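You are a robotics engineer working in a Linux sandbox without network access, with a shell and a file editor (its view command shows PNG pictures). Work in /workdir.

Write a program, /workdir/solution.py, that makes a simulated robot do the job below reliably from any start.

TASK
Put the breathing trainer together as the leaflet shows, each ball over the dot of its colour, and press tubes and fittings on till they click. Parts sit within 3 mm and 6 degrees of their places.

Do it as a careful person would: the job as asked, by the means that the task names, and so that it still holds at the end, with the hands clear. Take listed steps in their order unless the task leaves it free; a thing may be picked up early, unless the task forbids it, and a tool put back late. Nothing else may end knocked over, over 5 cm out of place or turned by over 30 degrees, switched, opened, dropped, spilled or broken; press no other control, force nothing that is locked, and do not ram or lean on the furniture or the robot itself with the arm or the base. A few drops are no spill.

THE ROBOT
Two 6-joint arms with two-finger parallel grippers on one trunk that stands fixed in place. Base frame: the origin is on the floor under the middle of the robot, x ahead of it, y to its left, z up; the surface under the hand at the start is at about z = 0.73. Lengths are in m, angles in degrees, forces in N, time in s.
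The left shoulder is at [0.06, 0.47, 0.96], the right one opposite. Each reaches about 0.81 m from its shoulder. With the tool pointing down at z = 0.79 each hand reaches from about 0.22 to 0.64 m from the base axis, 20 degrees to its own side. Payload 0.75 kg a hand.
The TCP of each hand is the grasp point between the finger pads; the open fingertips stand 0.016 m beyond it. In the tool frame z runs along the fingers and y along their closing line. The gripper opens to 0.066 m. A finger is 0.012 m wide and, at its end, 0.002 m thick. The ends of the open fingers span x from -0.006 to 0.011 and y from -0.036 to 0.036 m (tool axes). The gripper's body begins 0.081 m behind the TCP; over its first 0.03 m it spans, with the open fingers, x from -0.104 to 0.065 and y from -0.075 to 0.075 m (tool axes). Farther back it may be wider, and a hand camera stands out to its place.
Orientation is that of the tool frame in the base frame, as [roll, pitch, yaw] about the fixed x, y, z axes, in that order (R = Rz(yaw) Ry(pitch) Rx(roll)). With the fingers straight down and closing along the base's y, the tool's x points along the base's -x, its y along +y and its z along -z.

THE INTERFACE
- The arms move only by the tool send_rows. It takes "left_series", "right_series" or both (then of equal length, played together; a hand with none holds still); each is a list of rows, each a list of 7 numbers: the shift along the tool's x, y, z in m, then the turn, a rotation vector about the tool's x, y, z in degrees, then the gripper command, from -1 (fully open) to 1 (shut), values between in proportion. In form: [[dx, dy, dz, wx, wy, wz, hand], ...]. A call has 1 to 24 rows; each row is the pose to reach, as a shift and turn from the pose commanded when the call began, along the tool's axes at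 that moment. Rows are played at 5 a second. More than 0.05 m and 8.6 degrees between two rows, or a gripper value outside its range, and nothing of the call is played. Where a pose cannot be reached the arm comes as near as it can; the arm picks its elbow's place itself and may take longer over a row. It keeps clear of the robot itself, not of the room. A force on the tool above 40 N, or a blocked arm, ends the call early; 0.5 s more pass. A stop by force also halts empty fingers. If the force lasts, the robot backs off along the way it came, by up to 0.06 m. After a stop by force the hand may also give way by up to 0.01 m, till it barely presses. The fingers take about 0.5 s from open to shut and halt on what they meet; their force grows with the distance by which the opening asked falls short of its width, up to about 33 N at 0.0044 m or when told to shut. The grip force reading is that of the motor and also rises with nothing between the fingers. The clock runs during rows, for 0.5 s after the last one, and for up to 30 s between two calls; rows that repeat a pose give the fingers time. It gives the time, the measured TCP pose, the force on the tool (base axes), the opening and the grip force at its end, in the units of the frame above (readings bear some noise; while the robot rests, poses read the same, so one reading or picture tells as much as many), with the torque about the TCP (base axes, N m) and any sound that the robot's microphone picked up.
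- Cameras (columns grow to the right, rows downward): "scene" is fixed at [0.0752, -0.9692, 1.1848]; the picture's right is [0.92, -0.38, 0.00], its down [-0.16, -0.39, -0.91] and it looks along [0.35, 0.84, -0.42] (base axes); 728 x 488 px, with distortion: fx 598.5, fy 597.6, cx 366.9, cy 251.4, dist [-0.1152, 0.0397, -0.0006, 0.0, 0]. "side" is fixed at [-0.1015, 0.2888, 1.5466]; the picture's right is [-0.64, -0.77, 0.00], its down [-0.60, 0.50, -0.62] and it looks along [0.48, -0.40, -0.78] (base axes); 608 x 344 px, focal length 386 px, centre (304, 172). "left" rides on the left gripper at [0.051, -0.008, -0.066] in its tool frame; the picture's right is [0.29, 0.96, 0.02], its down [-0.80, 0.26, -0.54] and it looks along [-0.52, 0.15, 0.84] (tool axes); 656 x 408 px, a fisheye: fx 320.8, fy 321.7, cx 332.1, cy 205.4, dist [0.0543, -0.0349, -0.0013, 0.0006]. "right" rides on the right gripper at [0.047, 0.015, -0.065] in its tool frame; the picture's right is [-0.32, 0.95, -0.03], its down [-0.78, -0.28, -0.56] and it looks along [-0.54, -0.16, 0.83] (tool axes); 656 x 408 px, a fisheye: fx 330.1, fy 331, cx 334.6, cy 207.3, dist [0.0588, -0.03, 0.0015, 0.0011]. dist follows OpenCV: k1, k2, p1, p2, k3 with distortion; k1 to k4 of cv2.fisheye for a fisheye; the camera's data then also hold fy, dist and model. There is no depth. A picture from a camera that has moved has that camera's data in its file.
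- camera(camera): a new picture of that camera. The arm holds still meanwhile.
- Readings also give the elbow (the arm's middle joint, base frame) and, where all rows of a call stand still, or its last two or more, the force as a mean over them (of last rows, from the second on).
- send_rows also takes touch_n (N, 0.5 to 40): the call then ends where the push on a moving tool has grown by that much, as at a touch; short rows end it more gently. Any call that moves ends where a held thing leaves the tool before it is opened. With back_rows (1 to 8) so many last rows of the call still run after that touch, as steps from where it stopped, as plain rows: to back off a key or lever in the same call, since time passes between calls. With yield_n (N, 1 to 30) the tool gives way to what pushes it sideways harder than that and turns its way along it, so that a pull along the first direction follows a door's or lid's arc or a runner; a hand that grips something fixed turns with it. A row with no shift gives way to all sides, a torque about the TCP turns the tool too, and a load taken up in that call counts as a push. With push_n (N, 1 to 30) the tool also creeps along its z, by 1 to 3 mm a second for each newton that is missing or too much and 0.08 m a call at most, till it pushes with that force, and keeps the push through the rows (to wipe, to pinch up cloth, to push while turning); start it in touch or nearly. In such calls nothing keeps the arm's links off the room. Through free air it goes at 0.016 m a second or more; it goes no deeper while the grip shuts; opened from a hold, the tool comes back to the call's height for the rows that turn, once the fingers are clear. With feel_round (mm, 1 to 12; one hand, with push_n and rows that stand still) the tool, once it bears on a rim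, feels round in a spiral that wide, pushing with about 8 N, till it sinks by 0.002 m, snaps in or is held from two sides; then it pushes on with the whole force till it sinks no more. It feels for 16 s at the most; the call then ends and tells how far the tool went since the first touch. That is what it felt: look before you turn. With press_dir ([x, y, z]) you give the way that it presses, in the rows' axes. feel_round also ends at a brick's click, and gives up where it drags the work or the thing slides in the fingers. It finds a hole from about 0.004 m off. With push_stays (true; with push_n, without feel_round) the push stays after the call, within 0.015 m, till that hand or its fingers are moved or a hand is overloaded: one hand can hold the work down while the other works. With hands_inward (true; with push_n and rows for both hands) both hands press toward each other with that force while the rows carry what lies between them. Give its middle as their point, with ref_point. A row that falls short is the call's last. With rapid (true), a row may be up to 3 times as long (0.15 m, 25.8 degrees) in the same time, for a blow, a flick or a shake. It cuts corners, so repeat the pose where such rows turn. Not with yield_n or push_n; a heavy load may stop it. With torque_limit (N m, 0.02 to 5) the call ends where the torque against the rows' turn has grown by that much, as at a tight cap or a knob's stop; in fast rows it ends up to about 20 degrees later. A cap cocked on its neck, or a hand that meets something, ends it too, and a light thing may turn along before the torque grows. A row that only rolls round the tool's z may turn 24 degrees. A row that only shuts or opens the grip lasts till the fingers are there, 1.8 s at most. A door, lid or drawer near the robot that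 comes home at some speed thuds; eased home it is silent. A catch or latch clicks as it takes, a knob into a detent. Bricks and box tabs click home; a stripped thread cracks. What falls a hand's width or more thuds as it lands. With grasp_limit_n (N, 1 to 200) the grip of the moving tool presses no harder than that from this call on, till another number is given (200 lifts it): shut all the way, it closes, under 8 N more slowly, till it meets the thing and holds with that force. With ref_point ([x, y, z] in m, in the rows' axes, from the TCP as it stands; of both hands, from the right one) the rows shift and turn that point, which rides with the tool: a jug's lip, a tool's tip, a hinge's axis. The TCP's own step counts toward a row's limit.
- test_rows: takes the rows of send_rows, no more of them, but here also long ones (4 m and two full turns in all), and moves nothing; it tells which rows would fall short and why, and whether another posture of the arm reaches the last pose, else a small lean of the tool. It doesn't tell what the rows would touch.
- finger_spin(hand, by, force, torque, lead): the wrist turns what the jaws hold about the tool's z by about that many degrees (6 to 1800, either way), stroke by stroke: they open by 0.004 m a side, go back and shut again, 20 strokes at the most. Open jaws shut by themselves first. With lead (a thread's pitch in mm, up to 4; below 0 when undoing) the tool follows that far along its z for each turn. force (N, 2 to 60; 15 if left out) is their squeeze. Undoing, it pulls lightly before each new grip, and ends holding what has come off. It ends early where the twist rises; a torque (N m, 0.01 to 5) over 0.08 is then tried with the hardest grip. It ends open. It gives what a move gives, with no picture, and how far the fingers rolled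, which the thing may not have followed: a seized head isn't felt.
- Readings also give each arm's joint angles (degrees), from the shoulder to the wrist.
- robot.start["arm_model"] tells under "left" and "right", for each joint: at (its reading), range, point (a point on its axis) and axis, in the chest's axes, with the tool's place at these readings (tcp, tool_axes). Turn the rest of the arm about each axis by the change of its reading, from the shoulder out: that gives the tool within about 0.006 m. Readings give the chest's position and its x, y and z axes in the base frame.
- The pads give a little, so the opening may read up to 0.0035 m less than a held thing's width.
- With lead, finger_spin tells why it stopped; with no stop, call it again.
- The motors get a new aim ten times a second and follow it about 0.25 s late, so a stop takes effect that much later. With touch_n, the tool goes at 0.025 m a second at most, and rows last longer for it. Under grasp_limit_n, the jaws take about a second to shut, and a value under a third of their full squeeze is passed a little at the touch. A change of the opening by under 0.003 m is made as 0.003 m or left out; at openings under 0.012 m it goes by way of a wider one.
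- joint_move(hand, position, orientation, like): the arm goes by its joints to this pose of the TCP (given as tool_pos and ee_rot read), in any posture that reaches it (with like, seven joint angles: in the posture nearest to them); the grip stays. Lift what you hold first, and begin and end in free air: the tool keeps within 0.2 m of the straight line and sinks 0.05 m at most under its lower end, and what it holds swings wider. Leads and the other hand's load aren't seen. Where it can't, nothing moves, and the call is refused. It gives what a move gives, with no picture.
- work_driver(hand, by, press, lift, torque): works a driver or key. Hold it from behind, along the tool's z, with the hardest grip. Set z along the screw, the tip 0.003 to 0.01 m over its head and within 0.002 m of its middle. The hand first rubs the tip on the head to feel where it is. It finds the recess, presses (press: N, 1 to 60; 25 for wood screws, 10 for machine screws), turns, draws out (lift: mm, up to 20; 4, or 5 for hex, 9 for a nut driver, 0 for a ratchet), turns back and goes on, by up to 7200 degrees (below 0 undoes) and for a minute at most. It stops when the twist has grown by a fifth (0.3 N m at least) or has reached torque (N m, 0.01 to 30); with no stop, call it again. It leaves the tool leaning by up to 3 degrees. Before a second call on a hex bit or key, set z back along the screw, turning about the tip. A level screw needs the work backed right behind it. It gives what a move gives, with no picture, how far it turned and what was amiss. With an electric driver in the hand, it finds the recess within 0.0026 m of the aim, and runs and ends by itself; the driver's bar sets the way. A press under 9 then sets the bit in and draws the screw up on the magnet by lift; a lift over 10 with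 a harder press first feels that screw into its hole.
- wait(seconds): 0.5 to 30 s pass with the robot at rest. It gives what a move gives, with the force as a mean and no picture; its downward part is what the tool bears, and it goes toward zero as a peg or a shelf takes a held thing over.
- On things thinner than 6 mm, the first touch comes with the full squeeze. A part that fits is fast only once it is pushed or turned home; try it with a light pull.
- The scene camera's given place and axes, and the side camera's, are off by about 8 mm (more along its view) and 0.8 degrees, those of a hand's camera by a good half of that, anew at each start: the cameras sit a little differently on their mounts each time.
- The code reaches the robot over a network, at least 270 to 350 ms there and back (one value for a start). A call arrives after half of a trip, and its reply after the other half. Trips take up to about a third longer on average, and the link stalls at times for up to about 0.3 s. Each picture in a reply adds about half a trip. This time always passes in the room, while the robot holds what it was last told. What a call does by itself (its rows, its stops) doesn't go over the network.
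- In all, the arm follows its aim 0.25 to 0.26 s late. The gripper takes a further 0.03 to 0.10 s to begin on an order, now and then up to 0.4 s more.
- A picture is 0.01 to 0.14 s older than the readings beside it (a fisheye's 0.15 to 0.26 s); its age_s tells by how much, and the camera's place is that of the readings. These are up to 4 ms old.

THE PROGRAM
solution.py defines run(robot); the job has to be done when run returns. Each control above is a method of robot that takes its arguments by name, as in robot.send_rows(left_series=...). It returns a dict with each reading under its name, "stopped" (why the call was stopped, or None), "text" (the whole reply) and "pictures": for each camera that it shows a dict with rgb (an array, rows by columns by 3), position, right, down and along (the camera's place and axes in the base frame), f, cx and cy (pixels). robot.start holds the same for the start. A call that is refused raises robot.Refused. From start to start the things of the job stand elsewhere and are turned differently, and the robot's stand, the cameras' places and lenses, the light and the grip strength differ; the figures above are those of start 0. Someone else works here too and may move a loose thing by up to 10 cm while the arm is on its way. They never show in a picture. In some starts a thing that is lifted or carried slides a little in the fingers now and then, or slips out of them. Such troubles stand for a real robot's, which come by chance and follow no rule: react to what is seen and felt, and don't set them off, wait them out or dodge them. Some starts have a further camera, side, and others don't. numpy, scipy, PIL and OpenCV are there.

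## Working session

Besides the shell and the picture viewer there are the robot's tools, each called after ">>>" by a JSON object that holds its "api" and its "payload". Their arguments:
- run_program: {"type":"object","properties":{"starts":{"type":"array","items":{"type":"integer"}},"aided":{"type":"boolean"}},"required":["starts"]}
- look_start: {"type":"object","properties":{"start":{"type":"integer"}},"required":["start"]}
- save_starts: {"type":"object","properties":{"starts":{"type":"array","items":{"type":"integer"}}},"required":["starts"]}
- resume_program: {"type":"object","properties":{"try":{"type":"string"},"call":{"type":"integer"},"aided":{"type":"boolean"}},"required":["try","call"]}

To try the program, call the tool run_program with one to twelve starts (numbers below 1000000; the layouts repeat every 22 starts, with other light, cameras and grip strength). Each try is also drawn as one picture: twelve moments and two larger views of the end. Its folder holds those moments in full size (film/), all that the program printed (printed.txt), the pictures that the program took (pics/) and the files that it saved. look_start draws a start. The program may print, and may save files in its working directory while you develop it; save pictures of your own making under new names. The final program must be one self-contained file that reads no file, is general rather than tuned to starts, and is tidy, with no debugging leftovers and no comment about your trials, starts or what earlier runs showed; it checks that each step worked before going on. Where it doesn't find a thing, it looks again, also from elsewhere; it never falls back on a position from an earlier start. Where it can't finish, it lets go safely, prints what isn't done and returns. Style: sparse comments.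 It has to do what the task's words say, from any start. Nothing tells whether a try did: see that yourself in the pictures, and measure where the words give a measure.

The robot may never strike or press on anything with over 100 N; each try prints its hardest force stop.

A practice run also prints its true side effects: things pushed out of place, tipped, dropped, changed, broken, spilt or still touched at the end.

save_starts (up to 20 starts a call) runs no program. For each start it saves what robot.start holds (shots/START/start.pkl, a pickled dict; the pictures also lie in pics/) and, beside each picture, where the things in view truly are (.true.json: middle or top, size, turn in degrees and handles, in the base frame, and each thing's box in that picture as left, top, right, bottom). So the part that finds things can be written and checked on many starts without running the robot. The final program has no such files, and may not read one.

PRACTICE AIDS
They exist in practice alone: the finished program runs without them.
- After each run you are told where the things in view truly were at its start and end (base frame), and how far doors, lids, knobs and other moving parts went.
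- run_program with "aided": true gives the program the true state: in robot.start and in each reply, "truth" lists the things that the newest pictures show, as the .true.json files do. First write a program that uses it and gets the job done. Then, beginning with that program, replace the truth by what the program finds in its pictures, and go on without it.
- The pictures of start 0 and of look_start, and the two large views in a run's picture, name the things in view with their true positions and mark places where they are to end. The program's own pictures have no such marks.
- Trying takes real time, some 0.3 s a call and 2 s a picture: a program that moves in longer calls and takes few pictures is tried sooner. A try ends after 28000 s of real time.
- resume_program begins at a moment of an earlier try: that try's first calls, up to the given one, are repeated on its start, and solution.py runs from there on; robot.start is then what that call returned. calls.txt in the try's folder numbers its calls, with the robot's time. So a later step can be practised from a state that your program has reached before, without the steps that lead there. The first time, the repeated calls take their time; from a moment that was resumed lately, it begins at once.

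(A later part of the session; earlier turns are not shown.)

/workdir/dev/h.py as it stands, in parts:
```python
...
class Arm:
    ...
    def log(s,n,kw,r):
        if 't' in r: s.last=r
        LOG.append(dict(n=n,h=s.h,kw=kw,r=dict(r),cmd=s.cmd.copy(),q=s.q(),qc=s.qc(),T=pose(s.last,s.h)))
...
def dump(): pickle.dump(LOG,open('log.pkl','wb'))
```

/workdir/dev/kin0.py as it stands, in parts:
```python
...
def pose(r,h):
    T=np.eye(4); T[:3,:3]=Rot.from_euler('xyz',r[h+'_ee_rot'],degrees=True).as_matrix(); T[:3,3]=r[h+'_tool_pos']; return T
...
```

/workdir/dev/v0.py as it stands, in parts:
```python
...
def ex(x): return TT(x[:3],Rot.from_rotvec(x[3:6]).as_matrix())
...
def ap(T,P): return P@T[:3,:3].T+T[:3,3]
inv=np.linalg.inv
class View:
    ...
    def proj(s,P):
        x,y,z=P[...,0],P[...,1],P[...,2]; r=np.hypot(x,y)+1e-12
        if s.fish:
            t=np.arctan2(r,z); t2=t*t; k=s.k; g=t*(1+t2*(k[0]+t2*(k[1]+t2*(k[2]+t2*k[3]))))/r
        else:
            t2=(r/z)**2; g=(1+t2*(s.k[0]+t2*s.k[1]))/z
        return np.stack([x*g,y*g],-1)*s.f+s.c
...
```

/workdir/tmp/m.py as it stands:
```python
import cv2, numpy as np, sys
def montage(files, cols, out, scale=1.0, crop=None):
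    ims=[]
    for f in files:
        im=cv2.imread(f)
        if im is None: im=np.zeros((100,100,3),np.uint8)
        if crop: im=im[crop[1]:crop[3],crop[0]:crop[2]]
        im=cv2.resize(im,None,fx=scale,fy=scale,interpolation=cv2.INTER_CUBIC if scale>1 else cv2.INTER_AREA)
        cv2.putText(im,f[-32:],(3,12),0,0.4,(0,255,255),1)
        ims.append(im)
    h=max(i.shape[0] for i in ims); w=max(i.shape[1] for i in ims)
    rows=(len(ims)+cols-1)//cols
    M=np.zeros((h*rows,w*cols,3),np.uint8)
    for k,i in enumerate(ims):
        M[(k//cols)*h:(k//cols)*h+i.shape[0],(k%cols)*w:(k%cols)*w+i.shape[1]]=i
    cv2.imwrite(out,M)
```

```bash
cd /workdir && cat dev/e3.py dev/x3.py && head -60 tmp/tab.txt && ls runs/008_start8/pics runs/003_start0/pics | grep png | tr '\n' ' '
```

```text
from v0 import *
from kin0 import Kin,pose,J
out=pickle.load(open('e1.pkl','rb'))
def grav(k,q):
    T=np.eye(4);P=[];A=[];C=[]
    for i in range(6):
        P.append(ap(T,k.p[i]));A.append(T[:3,:3]@k.a[i]); R=Rot.from_rotvec(k.a[i]*(q[i]-k.q0[i])).as_matrix(); T=T@TT(k.p[i]-R@k.p[i],R)
    E=T@k.T; P=np.array(P);A=np.array(A)
    C=[(1,0.8,(P[1]*.3+P[2]*.7)),(2,0.75,(P[2]*.4+P[4]*.6)),(5,0.9,ap(E,np.array([0,0,-.12])))]
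    return np.array([sum(m*9.81*np.cross(c-P[i],[0,0,-1])@A[i] for j,m,c in C if j>=i) for i in range(6)])
for (s,h),D in out.items():
    k=Kin(pickle.load(open('../shots/%d/start.pkl'%s,'rb')),h); D=D[4:]
    for d in D: d['g']=grav(k,d['q']); d['dir']=np.sign(d['q']-d['qprev'])
    for name,use in(('off',[1,0,0,0,0]),('off+grav',[1,1,0,0,0]),('off+grav+back',[1,1,1,0,0]),('off+grav+base',[1,1,0,1,0]),('off+grav+sgn',[1,1,0,0,1]),('all',[1,1,1,1,1])):
        def res(x):
            r=[]
            for d in D:
                q=d['q']+x[6:12]*use[0]+x[12:18]*d['g']*use[1]+x[18:24]*d['dir']*use[2]+x[30:36]*np.tanh(d['g']*10)*use[4]
                C=ex(x[24:30]*use[3])@k.fk(q)@inv(d['read'])@d['cam']@ex(x[:6])
                Tb=inv(C)@d['B']@ex(np.r_[x[36:39],0,0,x[39]]); e=lg(inv(d['T'])@Tb); r.append(np.r_[e[:3]*1000,np.degrees(e[3:])*3])
            return np.r_[np.concatenate(r),x[:6]*[200,200,200,60,60,60],x[6:36]*10,x[36:39]*1500,x[39]*100]
        o=least_squares(res,np.zeros(40)); r=o.fun[:6*len(D)].reshape(-1,6); x=o.x
        print(s,h,name,'rms',r.std(0)/[1,1,1,3,3,3])
        if name in('off+grav+back','all'): print('    mount',x[:3]*1000,np.degrees(x[3:6]),'off',np.degrees(x[6:12]),'grav',np.degrees(x[12:18]),'back',np.degrees(x[18:24]),'base',x[24:27]*1000,np.degrees(x[27:30]),'sg',np.degrees(x[30:36]))
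def Rz(a): return Rot.from_euler('z',a,degrees=True).as_matrix()
def Ry(a): return Rot.from_euler('y',a,degrees=True).as_matrix()
def Rx(a): return Rot.from_euler('x',a,degrees=True).as_matrix()
def run(robot):
    tr=lambda n:[x for x in robot.start['truth'] if n in x['name']]
    R=Arm(robot,'right'); L=Arm(robot,'left')
    def grip(a,g): a.g=g; a.send([a.cmd]*5)
    def S(a,T):
        try: a.sync1(T)
        except robot.Refused as e: print('refused',T[:3,3],e)
    S(L,TT([0.30,0.06,1.0],Rx(-60)@down(-90)))
    for yaw in (0,45,90,180-45,-90):
        S(R,TT([0.30,-0.16,0.93],down(yaw))); L.cam()
    S(L,TT([0.30,0.02,0.87],Rx(-85)@down(-90)))
    def show():
        for yaw,tilt in ((0,0),(0,60),(90,60),(90,0)):
            S(R,TT([0.30,-0.085,0.93],Rx(tilt)@down(yaw))); L.cam()
        R.cam()
    for name,dz in (('head',0.016),('filter',0.018),('neck',0.010),('mouth',0.012)):
        t=tr(name)[0]; c=np.array(t['centre']); yaw=t['yaw']+(90 if name in('neck','mouth') else 0); yaw=(yaw+90)%180-90
        if name=='filter': yaw=0
        S(R,TT(c+[0,0,0.1],down(yaw))); R.go(TT(c+[0,0,0.05],down(yaw))); R.cam()
        R.go(TT(c+[0,0,dz-0.004],down(yaw)),step=0.01); R.cam(); grip(R,1); print(name,R.last['right_finger_gap'],R.last['right_gripper_force']); R.cam()
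        R.go(TT(c+[0,0,0.15],down(yaw))); show()
        S(R,TT(c+[0,0,0.15],down(yaw))); R.go(TT(c+[0,0,dz-0.002],down(yaw)),step=0.015); grip(R,-1); R.go(TT(c+[0,0,0.15],down(yaw)))
    S(L,TT([0.30,0.3,1.0],down()))
    t=tr('base')[0]; p=np.array(t['centre'])+Rz(t['yaw'])@[-0.065,0.019,0.045]
    S(R,TT(p+[0,0,0.08],down(30))); R.go(TT(p,down(30)),step=0.01); grip(R,1); print('post',R.last['right_finger_gap'])
    R.go(TT(p+[0,0,0.05],down(30))); R.cam('scene'); print([x for x in LOG[-1]['r']['truth'] if 'base' in x['name']]); r=robot.wait(seconds=1); txt(r)
    R.go(TT(p+[-0.04,0.06,0.05],down(90))); R.go(TT(p+[-0.04,0.06,0.0],down(90)),step=0.005); grip(R,-1); R.go(TT(p+[-0.04,0.06,0.1],down(90)))
    dump()
breathing trainer base 26
   0 [0.386, -0.19, 0.785] [0.168, 0.091, 0.11] -176.0 0 [0.73, 0.839] 
   1 [0.418, -0.034, 0.785] [0.171, 0.093, 0.112] 19.0 0 [0.729, 0.841] 
   2 [0.463, -0.065, 0.791] [0.173, 0.094, 0.114] 14.0 0 [0.734, 0.848] 
   3 [0.418, -0.069, 0.785] [0.168, 0.091, 0.11] 171.0 0 [0.73, 0.84] 
   4 [0.431, -0.066, 0.793] [0.176, 0.096, 0.116] 54.0 0 [0.735, 0.851] 
   5 [0.422, -0.078, 0.796] [0.175, 0.095, 0.115] 24.0 0 [0.739, 0.854] 
   6 [0.484, -0.077, 0.777] [0.169, 0.092, 0.111] -51.0 0 [0.722, 0.832] 
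   7 [0.384, -0.198, 0.79] [0.182, 0.099, 0.119] 115.0 0 [0.731, 0.85] 
   8 [0.375, -0.128, 0.785] [0.17, 0.093, 0.112] 131.0 0 [0.729, 0.841] 
   9 [0.401, -0.032, 0.793] [0.177, 0.097, 0.116] 35.0 0 [0.734, 0.851] 
   10 [0.505, -0.009, 0.791] [0.177, 0.097, 0.116] -176.0 0 [0.733, 0.849] 
   11 [0.503, -0.129, 0.791] [0.172, 0.094, 0.113] 104.0 0 [0.734, 0.847] 
   12 [0.36, -0.169, 0.781] [0.174, 0.095, 0.114] -102.0 0 [0.724, 0.838] 
   13 [0.439, -0.139, 0.783] [0.169, 0.092, 0.111] 179.0 0 [0.728, 0.839] 
   14 [0.448, -0.027, 0.779] [0.173, 0.094, 0.113] -85.0 0 [0.723, 0.836] 
   15 [0.454, -0.053, 0.782] [0.174, 0.095, 0.114] 48.0 0 [0.725, 0.839] 
   16 [0.406, 0.023, 0.794] [0.173, 0.094, 0.113] -170.0 0 [0.737, 0.851] 
   17 [0.529, -0.038, 0.795] [0.178, 0.097, 0.117] -19.0 0 [0.737, 0.854] 
   18 [0.511, -0.045, 0.796] [0.174, 0.095, 0.114] 159.0 0 [0.739, 0.853] 
   19 [0.446, -0.083, 0.791] [0.172, 0.094, 0.113] 11.0 0 [0.735, 0.847] 
   20 [0.486, -0.052, 0.783] [0.17, 0.092, 0.111] -127.0 0 [0.727, 0.839] 
   21 [0.495, -0.021, 0.779] [0.172, 0.093, 0.112] 92.0 0 [0.723, 0.835] 
   22 [0.386, -0.19, 0.785] [0.168, 0.091, 0.11] -176.0 0 [0.73, 0.839] 
   23 [0.418, -0.034, 0.785] [0.171, 0.093, 0.112] 19.0 0 [0.729, 0.841] 
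   24 [0.463, -0.065, 0.791] [0.173, 0.094, 0.114] 14.0 0 [0.734, 0.848] 
   25 [0.418, -0.069, 0.785] [0.168, 0.091, 0.11] 171.0 0 [0.73, 0.84] 
ball seat 78
   0 [0.427, 0.028, 0.745] [0.025, 0.025, 0.02] 6.0 0 [0.735, 0.756] 
   0 [0.275, 0.154, 0.74] [0.025, 0.025, 0.02] -77.0 0 [0.73, 0.75] 
   0 [0.362, -0.075, 0.74] [0.025, 0.025, 0.02] -167.0 0 [0.73, 0.75] 
   1 [0.368, 0.228, 0.745] [0.026, 0.026, 0.021] 24.0 0 [0.734, 0.755] 
   1 [0.415, 0.148, 0.745] [0.026, 0.026, 0.021] 105.0 0 [0.734, 0.755] 
   1 [0.428, 0.109, 0.745] [0.026, 0.026, 0.021] 69.0 0 [0.734, 0.755] 
   2 [0.305, 0.292, 0.748] [0.026, 0.026, 0.021] -139.0 15 [0.733, 0.763] 
   2 [0.376, 0.194, 0.75] [0.026, 0.026, 0.021] 168.0 0 [0.74, 0.761] 
   2 [0.378, 0.034, 0.745] [0.026, 0.026, 0.021] -44.0 0 [0.734, 0.755] 
   3 [0.42, 0.168, 0.746] [0.025, 0.025, 0.021] -87.0 0 [0.735, 0.756] 
   3 [0.484, 0.188, 0.746] [0.025, 0.025, 0.021] -76.0 0 [0.735, 0.756] 
   3 [0.463, 0.023, 0.74] [0.025, 0.025, 0.021] -38.0 0 [0.73, 0.75] 
   4 [0.483, 0.19, 0.752] [0.026, 0.026, 0.022] -20.0 0 [0.741, 0.763] 
   4 [0.373, 0.309, 0.746] [0.026, 0.026, 0.022] -69.0 0 [0.736, 0.757] 
   4 [0.432, 0.107, 0.752] [0.026, 0.026, 0.022] -37.0 0 [0.741, 0.763] 
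   5 [0.387, 0.256, 0.753] [0.026, 0.026, 0.021] -143.0 16 [0.737, 0.768] 
   5 [0.439, 0.191, 0.755] [0.026, 0.026, 0.021] 29.0 0 [0.745, 0.766] 
   5 [0.401, 0.034, 0.752] [0.026, 0.026, 0.021] 71.0 15 [0.738, 0.767] 
   6 [0.385, 0.223, 0.738] [0.025, 0.025, 0.021] 129.0 0 [0.727, 0.748] 
   6 [0.326, 0.249, 0.732] [0.025, 0.025, 0.021] 78.0 0 [0.722, 0.742] 
   6 [0.458, 0.071, 0.738] [0.025, 0.025, 0.021] 132.0 0 [0.727, 0.748] 
   7 [0.474, 0.108, 0.748] [0.027, 0.027, 0.022] -124.0 0 [0.737, 0.759] 
   7 [0.543, 0.074, 0.748] [0.027, 0.027, 0.022] -174.0 0 [0.737, 0.759] 
   7 [0.402, -0.044, 0.748] [0.027, 0.027, 0.022] -48.0 0 [0.737, 0.759] 
   8 [0.257, 0.166, 0.739] [0.026, 0.026, 0.021] -123.0 0 [0.729, 0.75] 
   8 [0.351, 0.196, 0.745] [0.026, 0.026, 0.021] -47.0 0 [0.735, 0.756] 
   8 [0.396, 0.037, 0.745] [0.026, 0.026, 0.021] 88.0 0 [0.735, 0.756] 
   9 [0.391, 0.252, 0.751] [0.027, 0.027, 0.022] 44.0 0 [0.74, 0.762] 
   9 [0.361, 0.288, 0.749] [0.027, 0.027, 0.022] -140.0 17 [0.733, 0.764] 
   9 [0.384, 0.151, 0.751] [0.027, 0.027, 0.022] -117.0 0 [0.74, 0.762] 
   10 [0.52, 0.256, 0.75] [0.027, 0.027, 0.022] -94.0 0 [0.739, 0.76] 
   10 [0.343, 0.272, 0.75] [0.027, 0.027, 0.022] -17.0 0 [0.739, 0.76] 
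000_left.png 000_right.png 000_scene.png 000_side.png 002_right.png 004_right.png 007_right.png 009_right.png 013_right.png 015_right.png 017_right.png 020_right.png 022_right.png 025_right.png 027_right.png 029_left.png 032_left.png 034_left.png 051_left.png 054_left.png 000_left.png 000_right.png 000_scene.png 000_side.png 003_left.png 006_left.png 008_left.png 010_left.png 013_left.png 018_right.png 020_right.png 023_right.png 026_left.png 029_left.png 032_left.png 034_left.png 035_right.png 044_right.png 047_right.png 049_right.png 053_left.png 055_left.png 058_left.png 060_left.png 061_right.png 070_right.png 073_right.png 075_right.png 079_left.png 081_left.png 084_left.png 086_left.png 087_right.png 096_right.png 098_right.png 101_right.png 104_left.png 107_left.png 109_left.png 111_left.png 112_right.png 125_scene.png 
```

View /workdir/start0/pics/000_scene.png

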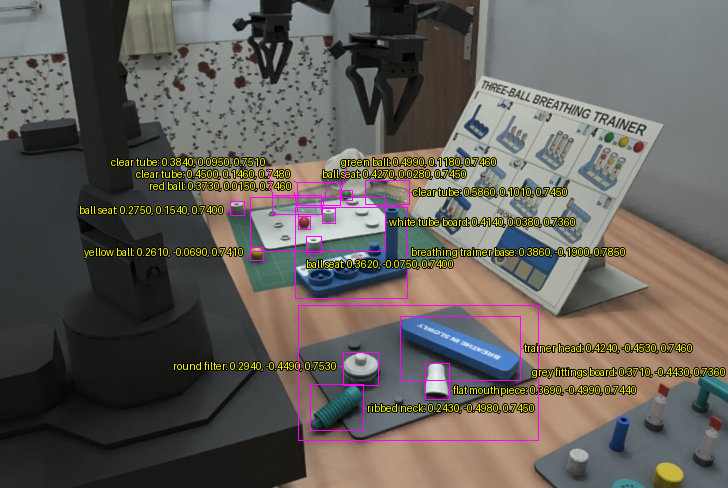

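```bash
cd /workdir && python -c "
import sys; sys.path.insert(0,'tmp')
from m import montage
p='runs/008_start8/pics/'
montage([p+'%03d_left.png'%i for i in (3,6,8,10,13,26)],3,'tmp/a.png',1.0)
montage([p+n+'.png' for n in ('018_right','023_right','029_left','032_left','034_left','035_right')],3,'tmp/b.png',1.0)
"; grep -n "clear tube" -A80 tmp/tab.txt | awk '{print $2,$3,$4,$5,$6,$7,$8,$9,$10}' | head -68
```

```text
tube 78       
0 [0.45, 0.146, 0.748] [0.032, 0.032, 0.093] -24.0 86
0 [0.384, 0.095, 0.751] [0.032, 0.032, 0.093] -126.0 90
0 [0.586, 0.101, 0.745] [0.032, 0.032, 0.093] -60.0 90
1 [0.51, 0.19, 0.75] [0.032, 0.032, 0.095] -99.0 90
1 [0.413, 0.349, 0.745] [0.032, 0.032, 0.095] -98.0 90
1 [0.565, 0.12, 0.745] [0.032, 0.032, 0.095] 26.0 90
2 [0.536, 0.252, 0.756] [0.033, 0.033, 0.096] -155.0 90
2 [0.544, 0.173, 0.756] [0.033, 0.033, 0.096] 126.0 90
2 [0.541, 0.015, 0.75] [0.033, 0.033, 0.096] 89.0 90
3 [0.449, 0.132, 0.751] [0.032, 0.032, 0.093] 24.0 90
3 [0.553, 0.138, 0.782] [0.032, 0.032, 0.093] -30.0 0
3 [0.644, 0.211, 0.746] [0.032, 0.032, 0.093] -19.0 90
4 [0.557, 0.279, 0.758] [0.033, 0.033, 0.098] 172.0 90
4 [0.599, 0.185, 0.755] [0.033, 0.033, 0.098] -40.0 86
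4 [0.62, 0.109, 0.752] [0.033, 0.033, 0.098] 12.0 90
5 [0.549, 0.287, 0.756] [0.033, 0.033, 0.097] -120.0 90
5 [0.436, 0.13, 0.761] [0.033, 0.033, 0.097] 63.0 90
5 [0.603, 0.14, 0.759] [0.033, 0.033, 0.097] -69.0 94
6 [0.473, 0.265, 0.738] [0.032, 0.032, 0.094] 93.0 90
6 [0.502, 0.162, 0.743] [0.032, 0.032, 0.094] -147.0 90
6 [0.645, 0.197, 0.738] [0.032, 0.032, 0.094] -164.0 90
7 [0.589, -0.023, 0.748] [0.034, 0.034, 0.101] 131.0 90
7 [0.451, 0.046, 0.754] [0.034, 0.034, 0.101] -73.0 90
7 [0.489, -0.046, 0.787] [0.034, 0.034, 0.101] -123.0 0
8 [0.521, 0.236, 0.746] [0.032, 0.032, 0.095] 74.0 90
8 [0.431, 0.111, 0.751] [0.032, 0.032, 0.095] 158.0 90
8 [0.476, 0.044, 0.782] [0.032, 0.032, 0.095] 26.0 0
9 [0.472, 0.246, 0.757] [0.034, 0.034, 0.099] -37.0 90
9 [0.553, 0.253, 0.757] [0.034, 0.034, 0.099] -18.0 90
9 [0.536, 0.131, 0.757] [0.034, 0.034, 0.099] 66.0 90
10 [0.566, 0.284, 0.756] [0.033, 0.033, 0.098] -162.0 90
10 [0.411, 0.293, 0.756] [0.033, 0.033, 0.098] -165.0 90
10 [0.575, 0.147, 0.756] [0.033, 0.033, 0.098] 173.0 90
11 [0.632, 0.096, 0.75] [0.033, 0.033, 0.096] 133.0 90
11 [0.474, 0.082, 0.756] [0.033, 0.033, 0.096] 129.0 90
11 [0.645, 0.036, 0.75] [0.033, 0.033, 0.096] 162.0 90
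12 [0.328, 0.079, 0.746] [0.033, 0.033, 0.097] -16.0 90
12 [0.441, 0.032, 0.778] [0.033, 0.033, 0.097] 148.0 0
12 [0.552, 0.098, 0.74] [0.033, 0.033, 0.097] -96.0 90
13 [0.406, 0.204, 0.749] [0.032, 0.032, 0.094] -65.0 90
13 [0.445, 0.119, 0.749] [0.032, 0.032, 0.094] 25.0 90
13 [0.49, -0.068, 0.744] [0.032, 0.032, 0.094] 68.0 90
14 [0.45, 0.303, 0.744] [0.033, 0.033, 0.096] -139.0 90
14 [0.528, 0.245, 0.745] [0.033, 0.033, 0.096] 80.0 90
14 [0.542, 0.136, 0.745] [0.033, 0.033, 0.096] 161.0 90
15 [0.509, 0.255, 0.746] [0.033, 0.033, 0.097] -22.0 90
15 [0.423, 0.225, 0.747] [0.033, 0.033, 0.097] -63.0 90
15 [0.587, 0.167, 0.745] [0.033, 0.033, 0.097] -99.0 94
16 [0.386, 0.302, 0.759] [0.033, 0.033, 0.096] -119.0 90
16 [0.554, 0.264, 0.759] [0.033, 0.033, 0.096] -152.0 90
16 [0.577, 0.157, 0.754] [0.033, 0.033, 0.096] -40.0 90
17 [0.325, 0.377, 0.754] [0.034, 0.034, 0.099] -91.0 90
17 [0.345, 0.243, 0.76] [0.034, 0.034, 0.099] 85.0 90
17 [0.623, 0.289, 0.754] [0.034, 0.034, 0.099] 2.0 90
18 [0.534, 0.295, 0.762] [0.033, 0.033, 0.097] 148.0 90
18 [0.399, 0.202, 0.762] [0.033, 0.033, 0.097] -60.0 90
18 [0.573, 0.099, 0.756] [0.033, 0.033, 0.097] -42.0 90
19 [0.555, 0.174, 0.788] [0.032, 0.032, 0.096] 34.0 0
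19 [0.545, 0.112, 0.788] [0.032, 0.032, 0.096] -48.0 0
19 [0.661, 0.215, 0.751] [0.032, 0.032, 0.096] -124.0 90
20 [0.523, 0.244, 0.749] [0.032, 0.032, 0.094] -179.0 90
20 [0.389, 0.298, 0.747] [0.032, 0.032, 0.094] 37.0 85
20 [0.589, 0.254, 0.743] [0.032, 0.032, 0.094] -122.0 90
21 [0.378, 0.341, 0.742] [0.032, 0.032, 0.095] 148.0 86
21 [0.651, 0.161, 0.739] [0.032, 0.032, 0.095] -59.0 90
21 [0.546, 0.106, 0.744] [0.032, 0.032, 0.095] 79.0 90
22 [0.45, 0.146, 0.748] [0.032, 0.032, 0.093] -24.0 86
```

View /workdir/tmp/a.png

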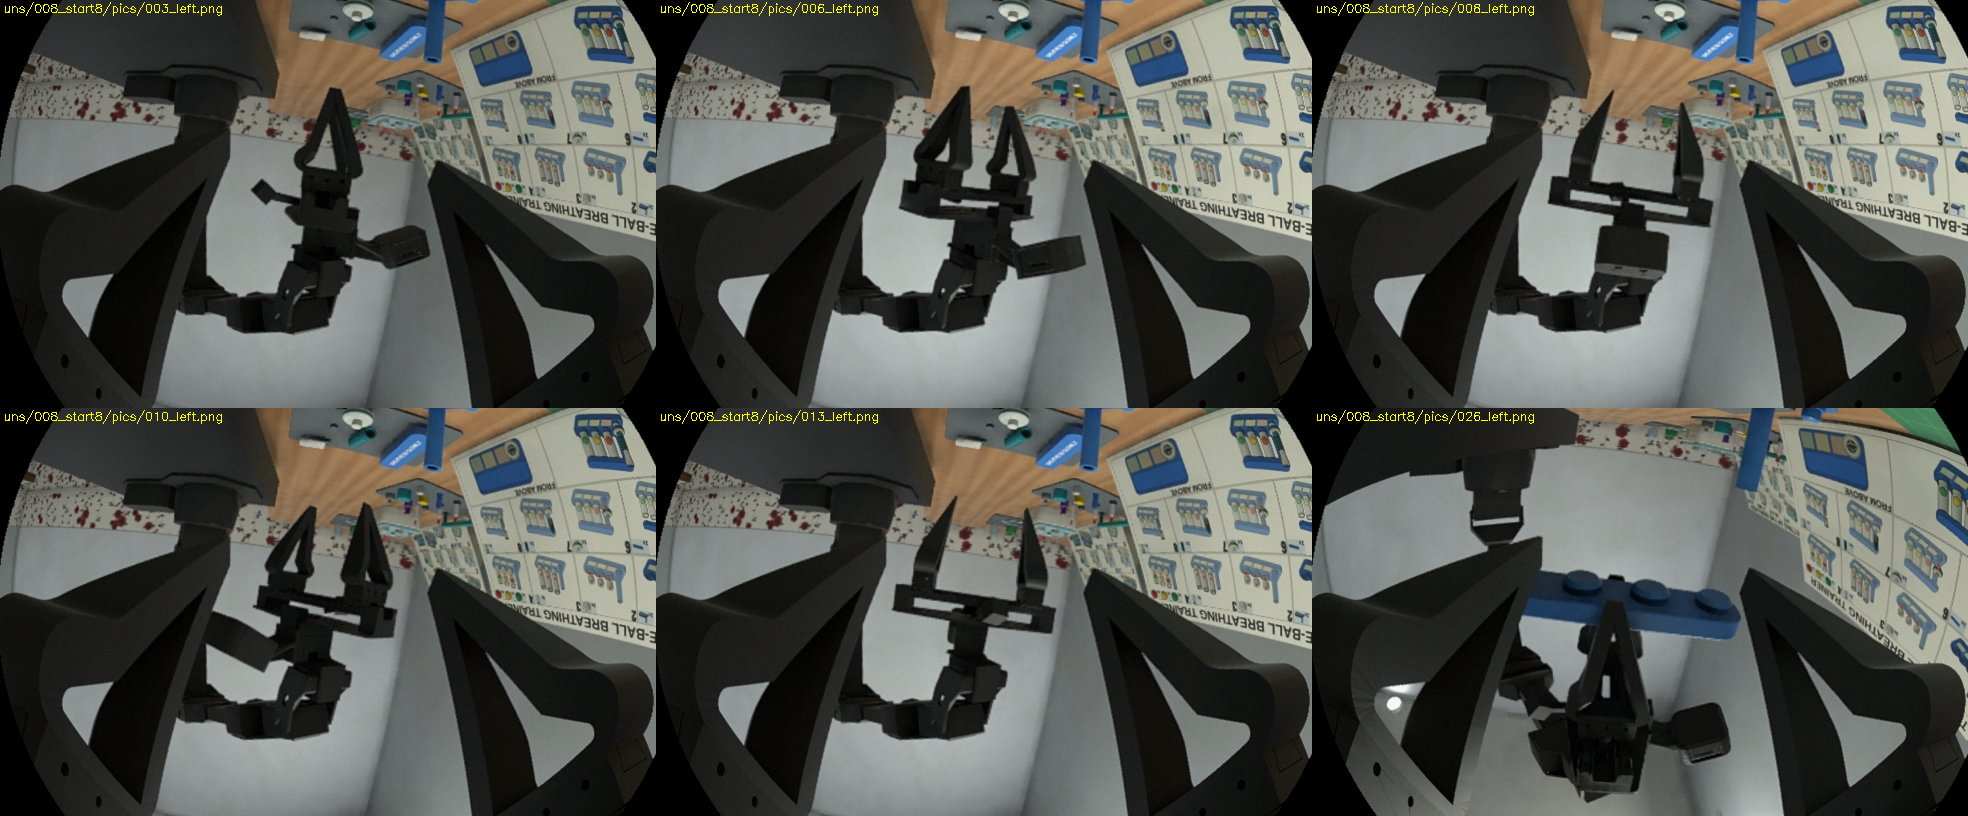

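View /workdir/tmp/b.png

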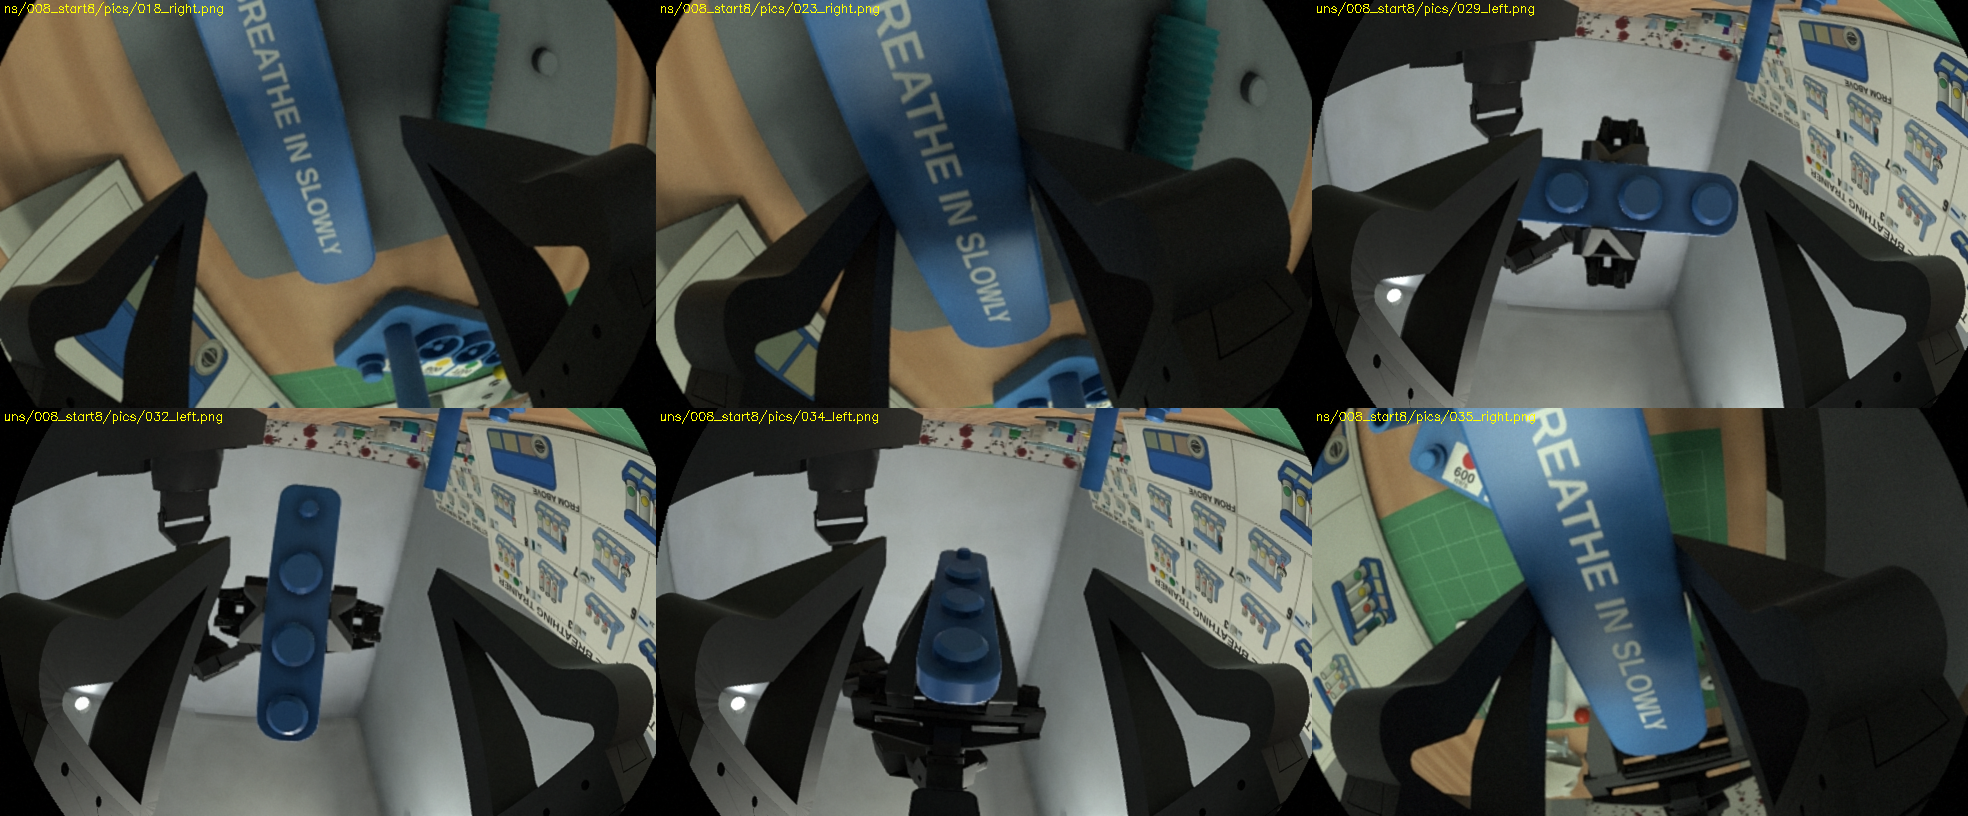

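```bash
cd /workdir && python -c "
import sys; sys.path.insert(0,'tmp')
from m import montage
import glob
f=sorted(glob.glob('runs/007_start8/pics/*right.png'))
print(f[:8])
montage([f[1],f[4]],1,'tmp/a.png',2.0)
"
cd dev; python - <<'E'
from v0 import *
from kin0 import pose
import pickle
for s in range(0,22):
    st=pickle.load(open('../shots/%d/start.pkl'%s,'rb'))
    o=[]
    for h in('left','right'):
        v=View(st['pictures'][h]); M=inv(pose(st,h))@v.T
        o.append('%s %s f%d'%(np.round(M[:3,3]*1000).astype(int),np.round(M[:3,2],2),v.f[0]))
    print(s,*o,v.rgb.shape)
E
```

```text
['runs/007_start8/pics/000_right.png', 'runs/007_start8/pics/005_right.png', 'runs/007_start8/pics/007_right.png', 'runs/007_start8/pics/009_right.png', 'runs/007_start8/pics/012_right.png', 'runs/007_start8/pics/014_right.png', 'runs/007_start8/pics/017_right.png', 'runs/007_start8/pics/019_right.png']
0 [ 52  -8 -66] [-0.52  0.15  0.84] f320 [ 47  13 -65] [-0.54 -0.16  0.83] f330 (408, 656, 3)
1 [ 45 -16 -67] [-0.58  0.17  0.8 ] f310 [ 48  13 -68] [-0.57 -0.17  0.8 ] f331 (408, 656, 3)
2 [ 54 -16 -71] [-0.55  0.15  0.82] f336 [ 52  11 -70] [-0.56 -0.08  0.83] f308 (408, 656, 3)
3 [ 56 -16 -69] [-0.62  0.17  0.76] f327 [ 50  15 -65] [-0.63 -0.15  0.76] f328 (408, 656, 3)
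4 [ 49 -17 -70] [-0.62  0.1   0.78] f324 [ 53   8 -70] [-0.54 -0.12  0.83] f325 (408, 656, 3)
5 [ 49 -18 -68] [-0.59  0.1   0.8 ] f323 [ 53  11 -70] [-0.53 -0.18  0.83] f315 (408, 656, 3)
6 [ 52 -18 -65] [-0.54  0.19  0.82] f335 [ 53   7 -70] [-0.52 -0.16  0.84] f333 (408, 656, 3)
7 [ 55 -19 -69] [-0.51  0.18  0.84] f333 [ 47   7 -64] [-0.63 -0.11  0.77] f329 (408, 656, 3)
8 [ 48 -10 -68] [-0.58  0.15  0.8 ] f322 [ 50  19 -68] [-0.6 -0.1  0.8] f326 (408, 656, 3)
9 [ 51  -6 -67] [-0.58  0.13  0.8 ] f308 [ 47  15 -65] [-0.59 -0.12  0.8 ] f348 (408, 656, 3)
10 [ 49 -12 -69] [-0.56  0.21  0.8 ] f303 [ 49  16 -65] [-0.61 -0.22  0.76] f331 (408, 656, 3)
11 [ 48 -17 -66] [-0.57  0.21  0.79] f297 [ 48  18 -68] [-0.59 -0.16  0.8 ] f349 (408, 656, 3)
12 [ 51 -12 -68] [-0.52  0.14  0.84] f321 [ 50  11 -67] [-0.58 -0.17  0.8 ] f335 (408, 656, 3)
13 [ 53  -9 -66] [-0.55  0.15  0.82] f325 [ 52  11 -65] [-0.55 -0.2   0.81] f340 (408, 656, 3)
14 [ 51 -14 -66] [-0.57  0.08  0.82] f308 [ 46  10 -65] [-0.56 -0.16  0.81] f337 (408, 656, 3)
15 [ 55 -10 -67] [-0.56  0.22  0.8 ] f308 [ 49   5 -69] [-0.5  -0.19  0.85] f342 (408, 656, 3)
16 [ 51  -7 -70] [-0.54  0.11  0.83] f323 [ 49  12 -69] [-0.56 -0.17  0.81] f315 (408, 656, 3)
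17 [ 51 -11 -71] [-0.52  0.1   0.85] f325 [ 47  17 -68] [-0.61 -0.14  0.78] f336 (408, 656, 3)
18 [ 56 -10 -69] [-0.58  0.18  0.79] f318 [ 48  18 -69] [-0.64 -0.18  0.75] f329 (408, 656, 3)
19 [ 52 -11 -67] [-0.62  0.15  0.77] f337 [ 47  17 -70] [-0.57 -0.08  0.82] f325 (408, 656, 3)
20 [ 52  -7 -66] [-0.51  0.13  0.85] f307 [ 47  16 -68] [-0.56 -0.2   0.8 ] f315 (408, 656, 3)
21 [ 50 -10 -67] [-0.59  0.22  0.78] f339 [ 50   8 -69] [-0.5  -0.2   0.84] f308 (408, 656, 3)
```

View /workdir/tmp/a.png

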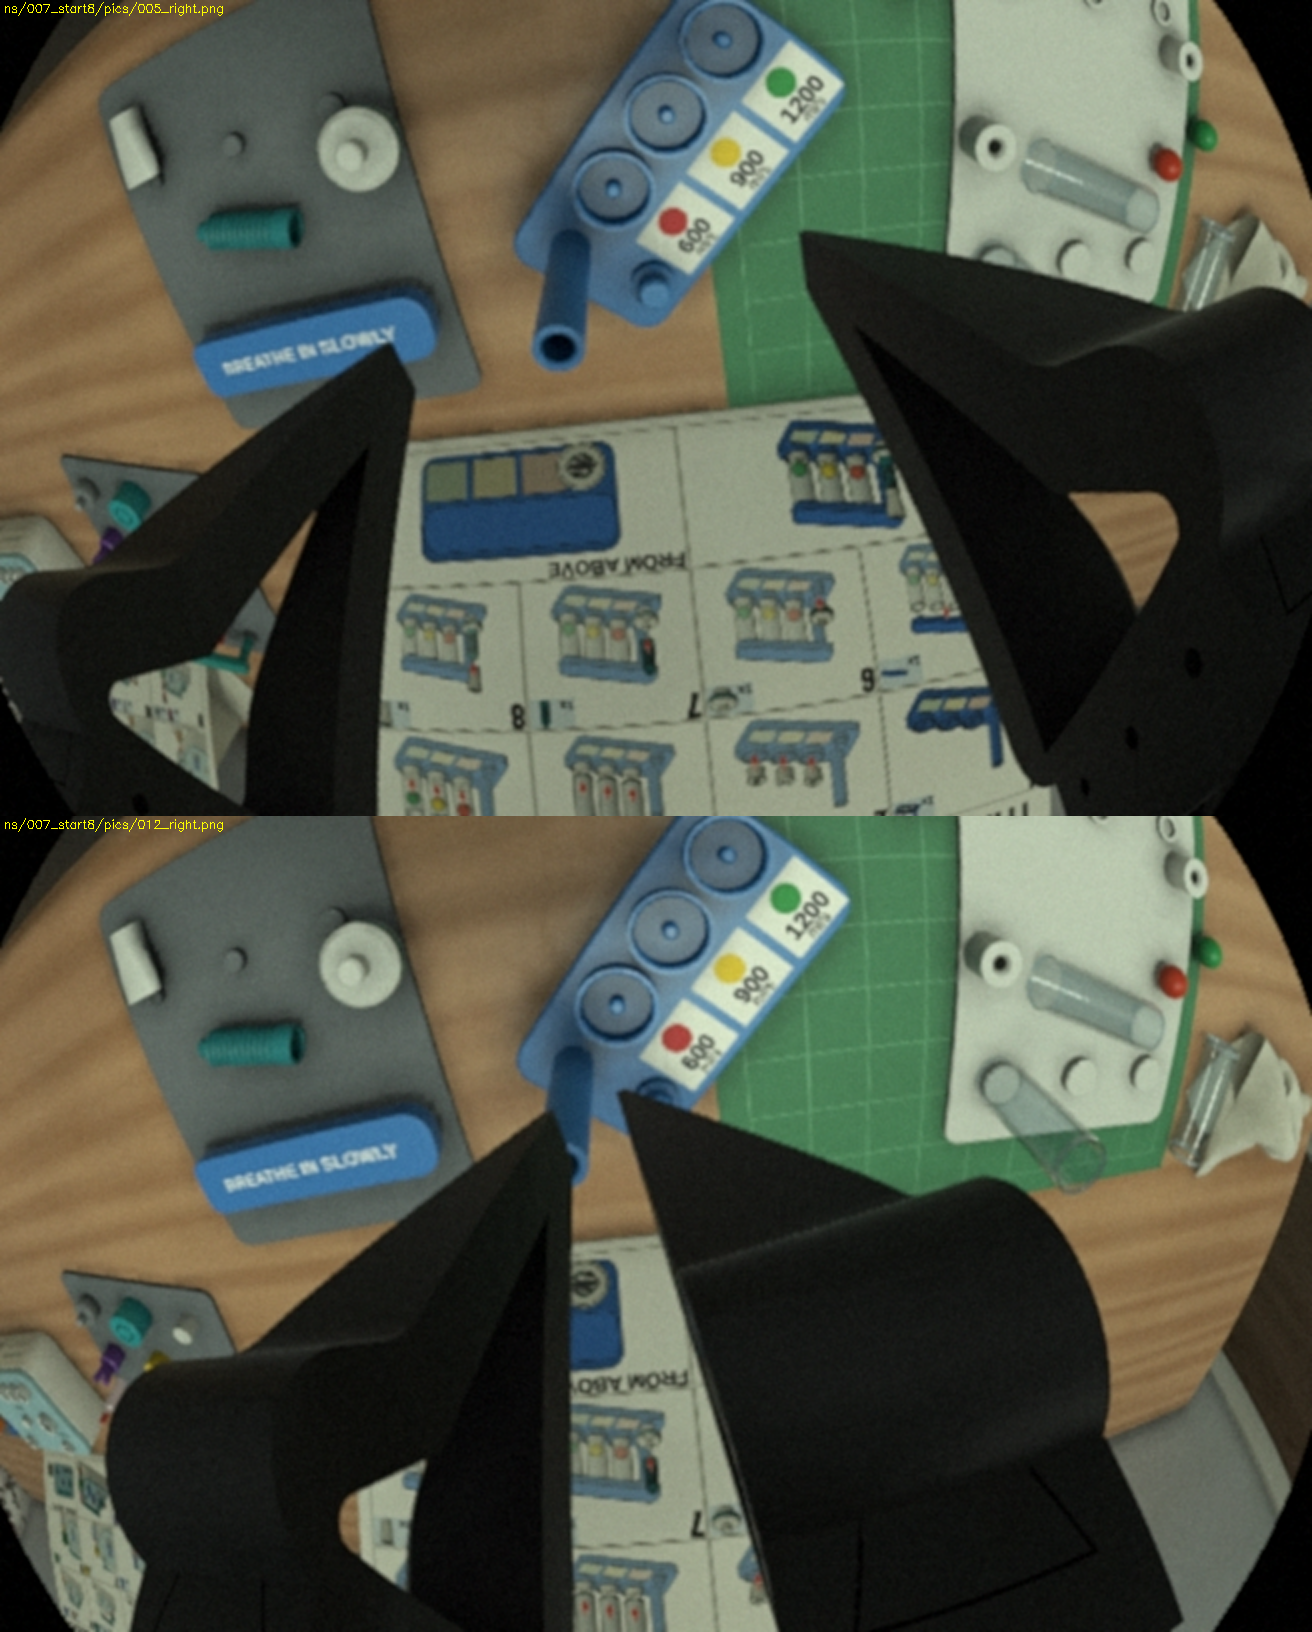

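```bash
cd /workdir/dev && cat > f1.py <<'E'
from v0 import *
from kin0 import pose
import glob
from scipy.optimize import minimize
D=[]
for s in range(26):
    st=pickle.load(open('../shots/%d/start.pkl'%s,'rb'))
    for h in('left','right'):
        v=View(st['pictures'][h]); D.append(dict(key=(s,h),v=v,M=inv(pose(st,h))@v.T,gap=st[h+'_finger_gap']))
for s in(3,8):
    L=pickle.load(open('../runs/007_start%d/log.pkl'%s,'rb')); gap={}; n={'left':0,'right':0}
    for e in L:
        h=e['h']
        if 't' in e['r']: gap[h]=e['r'][h+'_finger_gap']
        if e['n']=='cam' and e['kw']['c']==h and n[h]<5:
            n[h]+=1; v=View(e['r']['pictures'][h]); D.append(dict(key=(s,h),v=v,M=inv(e['T'])@v.T,gap=gap[h]))
print([(d['key'],d['gap']) for d in D[52:]])
for d in D:
    I=cv2.GaussianBlur(d['v'].rgb.astype('f').max(2),(0,0),.7); d['I']=I; d['dark']=cv2.GaussianBlur(np.clip((I-45)/25,0,1),(0,0),2)
# params per finger: P0(x,y at z=-20) P1(x,y,z) P2(x,y,z) P3(x,y at z=-30)
F0=np.array([[17,10,6,1,16,-4,0,16,-15,0]]*2,float)
def pts(F,gap):
    P=[];Tn=[];O=[];K=[]
    for f,s in zip(F,(1,-1)):
        Q=np.array([[f[0],f[1],-15],f[2:5],f[5:8],[f[8],f[9],-30]]); Q[:,1]=s*(Q[:,1]+gap*500); c=Q.mean(0)
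        for i,(n,a,b) in enumerate(((14,.05,.93),(5,.25,.75),(16,.07,.95))):
            u=np.linspace(a,b,n)[:,None]; p=Q[i]+(Q[i+1]-Q[i])*u; P.append(p); Tn.append(np.tile(Q[i+1]-Q[i],(n,1))); O.append(p-c); K+=[(s,i)]*n
    return np.concatenate(P)/1000,np.concatenate(Tn)/1000,np.concatenate(O)/1000,np.array(K)
def geo(d,x,F):
    T=inv(d['M']@ex(x)); P,Tn,O,K=pts(F,d['gap']); v=d['v']; uv=v.proj(ap(T,P)); t=v.proj(ap(T,P+Tn*.01))-uv; o=v.proj(ap(T,P+O*.01))-uv
    n=np.stack([t[:,1],-t[:,0]],1); n/=np.linalg.norm(n,axis=1)[:,None]; n*=np.sign((n*o).sum(1))[:,None]; return uv,n,K
def samp(I,X): X=X.astype('f'); return cv2.remap(I,X[...,0],X[...,1],cv2.INTER_LINEAR,borderMode=cv2.BORDER_REPLICATE)
def meas(d,x,F,R):
    uv,n,K=geo(d,x,F); s=np.arange(-R-3,R+3.01,.5); p=samp(d['I'],uv[:,None]+s[None,:,None]*n[:,None])
    g=(p[:,2:]-p[:,:-2])[:,5:-5]; ins=p[:,:-12]; out=p[:,12:]; s=s[6:-6]
    sc=g*(ins<50)*(out>ins+25)/(out+20); j=sc[:,1:-1].argmax(1); i=np.arange(len(j)); a,b,c=g[i,j],g[i,j+1],g[i,j+2]
    dd=s[j+1]+np.clip(.25*(a-c)/np.minimum(a-2*b+c,-1e-6),-.5,.5); w=(sc[i,j+1]>.08)*1.
    if d['gap']<0.05: w[(K[:,0]==np.sign(d['M'][1,3]))&(K[:,1]>0)]=0
    return uv+dd[:,None]*n,n,w
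X={d['key']:np.zeros(6) for d in D}; F=F0.copy()
for d in D[:52]:
    best=None
    for dx in np.arange(-8,9,2):
     for dy in np.arange(-8,9,2):
      for dz in np.arange(-8,9,4):
        x=np.r_[dx,dy,dz,0,0,0]/1000; uv,n,K=geo(d,x,F); sc=(samp(d['dark'],(uv+5*n)[None])-samp(d['dark'],(uv-5*n)[None])).sum()
        if best is None or sc>best[0]: best=(sc,x)
    X[d['key']]=best[1]
pr=np.array([1/.003]*3+[1/.005]*3)*.5
for it,R in enumerate((16,12,8,6,4,3,3,2,2)):
    H=np.eye(20)*.01; g=np.zeros(20); st=[]; tot=[]
    for k in X:
        ds=[d for d in D if d['key']==k]; ms=[meas(d,X[k],F,R) for d in ds]
        def res(x,F): return np.concatenate([((geo(d,x,F)[0]-q)*n).sum(1)*w for d,(q,n,w) in zip(ds,ms)]+[x*pr*3])
        r=res(X[k],F); w=1/(1+(r/(R/3))**2); w[-6:]=1; tot.append(r[:-6][r[:-6]!=0])
        Jx=np.array([(res(X[k]+e*1e-5,F)-r)/1e-5 for e in np.eye(6)]).T; Jf=np.array([(res(X[k],F+e.reshape(2,10)*.01)-r)/.01 for e in np.eye(20)]).T
        A=inv(Jx.T@(w[:,None]*Jx)); B=A@Jx.T@(w[:,None]*Jf); b=A@Jx.T@(w*r); Js=Jf-Jx@B; H+=Js.T@(w[:,None]*Js); g+=Js.T@(w*r); st.append((k,B,b))
    dF=-np.linalg.solve(H,g); F=F+dF.reshape(2,10)
    for k,B,b in st: X[k]=X[k]-b-B@dF
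    t=np.concatenate(tot); print(it,len(t),np.median(np.abs(t)),np.mean(np.abs(t)<1))
print(F); A=np.array(list(X.values())); print('mean',A.mean(0)*[1e3,1e3,1e3,57,57,57],'std',A.std(0)*[1e3,1e3,1e3,57,57,57])
for k in((3,'left'),(3,'right'),(8,'left'),(8,'right')): print(k,X[k]*[1e3,1e3,1e3,57,57,57])
pickle.dump((F,X),open('fing.pkl','wb'))
ims=[]
for d in (D[0],D[5],D[20],D[-3]):
    im=d['v'].rgb[...,::-1].copy()
    for u in geo(d,X[d['key']],F)[0]: cv2.circle(im,tuple(int(round(a)) for a in u),1,(0,255,255),-1)
    ims.append(im)
cv2.imwrite('../tmp/a.png',np.vstack([np.hstack(ims[:2]),np.hstack(ims[2:])]))
E
time python f1.py; python e3.py | grep -A1 all
```

```text
[((3, 'right'), 0.0661), ((3, 'right'), 0.0458), ((3, 'right'), 0.0259), ((3, 'right'), 0.0101), ((3, 'right'), 0.0661), ((3, 'left'), 0.0661), ((3, 'left'), 0.0458), ((3, 'left'), 0.0259), ((3, 'left'), 0.0101), ((3, 'left'), 0.0661), ((8, 'right'), 0.066), ((8, 'right'), 0.046), ((8, 'right'), 0.026), ((8, 'right'), 0.0099), ((8, 'right'), 0.066), ((8, 'left'), 0.066), ((8, 'left'), 0.046), ((8, 'left'), 0.026), ((8, 'left'), 0.0099), ((8, 'left'), 0.066)]
0 4681 2.972855253145094 0.17133091219824823
1 4678 0.5298619884997652 0.731936725096195
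2 4660 0.21042026579380604 0.972961373390558
3 4669 0.197655349969864 0.9813664596273292
4 4664 0.19044321030379424 0.983704974271012
5 4659 0.18212313950062026 0.9909851899549259
6 4660 0.18437709659338442 0.9899141630901288
7 4658 0.1864220276474928 0.9909832546157149
8 4658 0.18650934100151217 0.9894804637183341
[[ 15.17  15.13   8.65   0.19  18.18  -1.28  -0.31  16.97 -18.     4.36]
 [ 15.07  15.93   8.68   0.95  18.04  -0.98   0.29  16.3  -17.57   4.79]]
mean [ 0.02 -0.17 -0.14  0.    0.   -0.01] std [3.2  2.43 4.85 0.08 0.11 0.23]
(3, 'left') [ 1.66 -0.11 -0.19  0.05  0.26 -0.32]
(3, 'right') [-0.09  1.36 -4.13 -0.01 -0.05  0.27]
(8, 'left') [-1.36 -1.28 -4.71  0.01  0.25  0.02]
(8, 'right') [-4.21  3.43 -2.12  0.17 -0.25 -0.1 ]
3 right all rms [0.34 0.24 0.39 0.09 0.15 0.06]
    mount [-0.32  1.59 -7.11] [-0.39  0.13  0.13] off [ 0.49 -0.    0.03 -1.26 -0.55 -0.3 ] grav [-0.    0.   -0.14 -0.07  0.06 -0.  ] back [ 0.    0.03  0.03 -0.03 -0.01  0.  ] base [-10.93  -2.72   0.25] [-0.04  0.48  0.19] sg [-0.   -0.    0.03  0.01 -0.01 -0.02]
--
3 left all rms [0.31 0.43 0.36 0.15 0.12 0.09]
    mount [ 2.38  0.42 -3.58] [-0.35  0.22  0.06] off [ 0.21 -0.68  0.31 -1.49  0.13  0.8 ] grav [ 0.    0.05 -0.1  -0.07 -0.22  0.02] back [-0.01 -0.03 -0.03 -0.02 -0.01 -0.02] base [-13.56   0.63  -4.58] [0.26 0.7  0.15] sg [ 0.   -0.68  0.31 -0.02  0.01  0.16]
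--
8 right all rms [0.25 0.3  0.3  0.15 0.09 0.05]
    mount [-4.15  4.05 -5.06] [-0.06 -0.31 -0.01] off [ 0.47 -0.01 -0.05 -1.53  0.27  1.57] grav [-0.   -0.   -0.09 -0.11 -0.19  0.  ] back [ 0.   -0.01 -0.01 -0.    0.   -0.  ] base [-7.25 -1.55 -1.8 ] [-0.05  0.4   0.27] sg [ 0.   -0.01 -0.05  0.02  0.04  0.04]
--
8 left all rms [0.51 0.4  0.46 0.13 0.1  0.09]
    mount [-0.19 -1.04 -6.48] [-0.17  0.08  0.09] off [ 0.05 -0.44  0.52 -0.75  2.3  -1.05] grav [-0.    0.04 -0.5  -0.44  0.19  0.04] back [ 0.01 -0.03 -0.03 -0.   -0.02 -0.01] base [-14.91   8.99  -2.86] [0.58 0.98 0.38] sg [ 0.   -0.44  0.52  0.05 -0.24  0.45]
real	0m12.090s
user	0m11.464s
sys	0m0.533s
```

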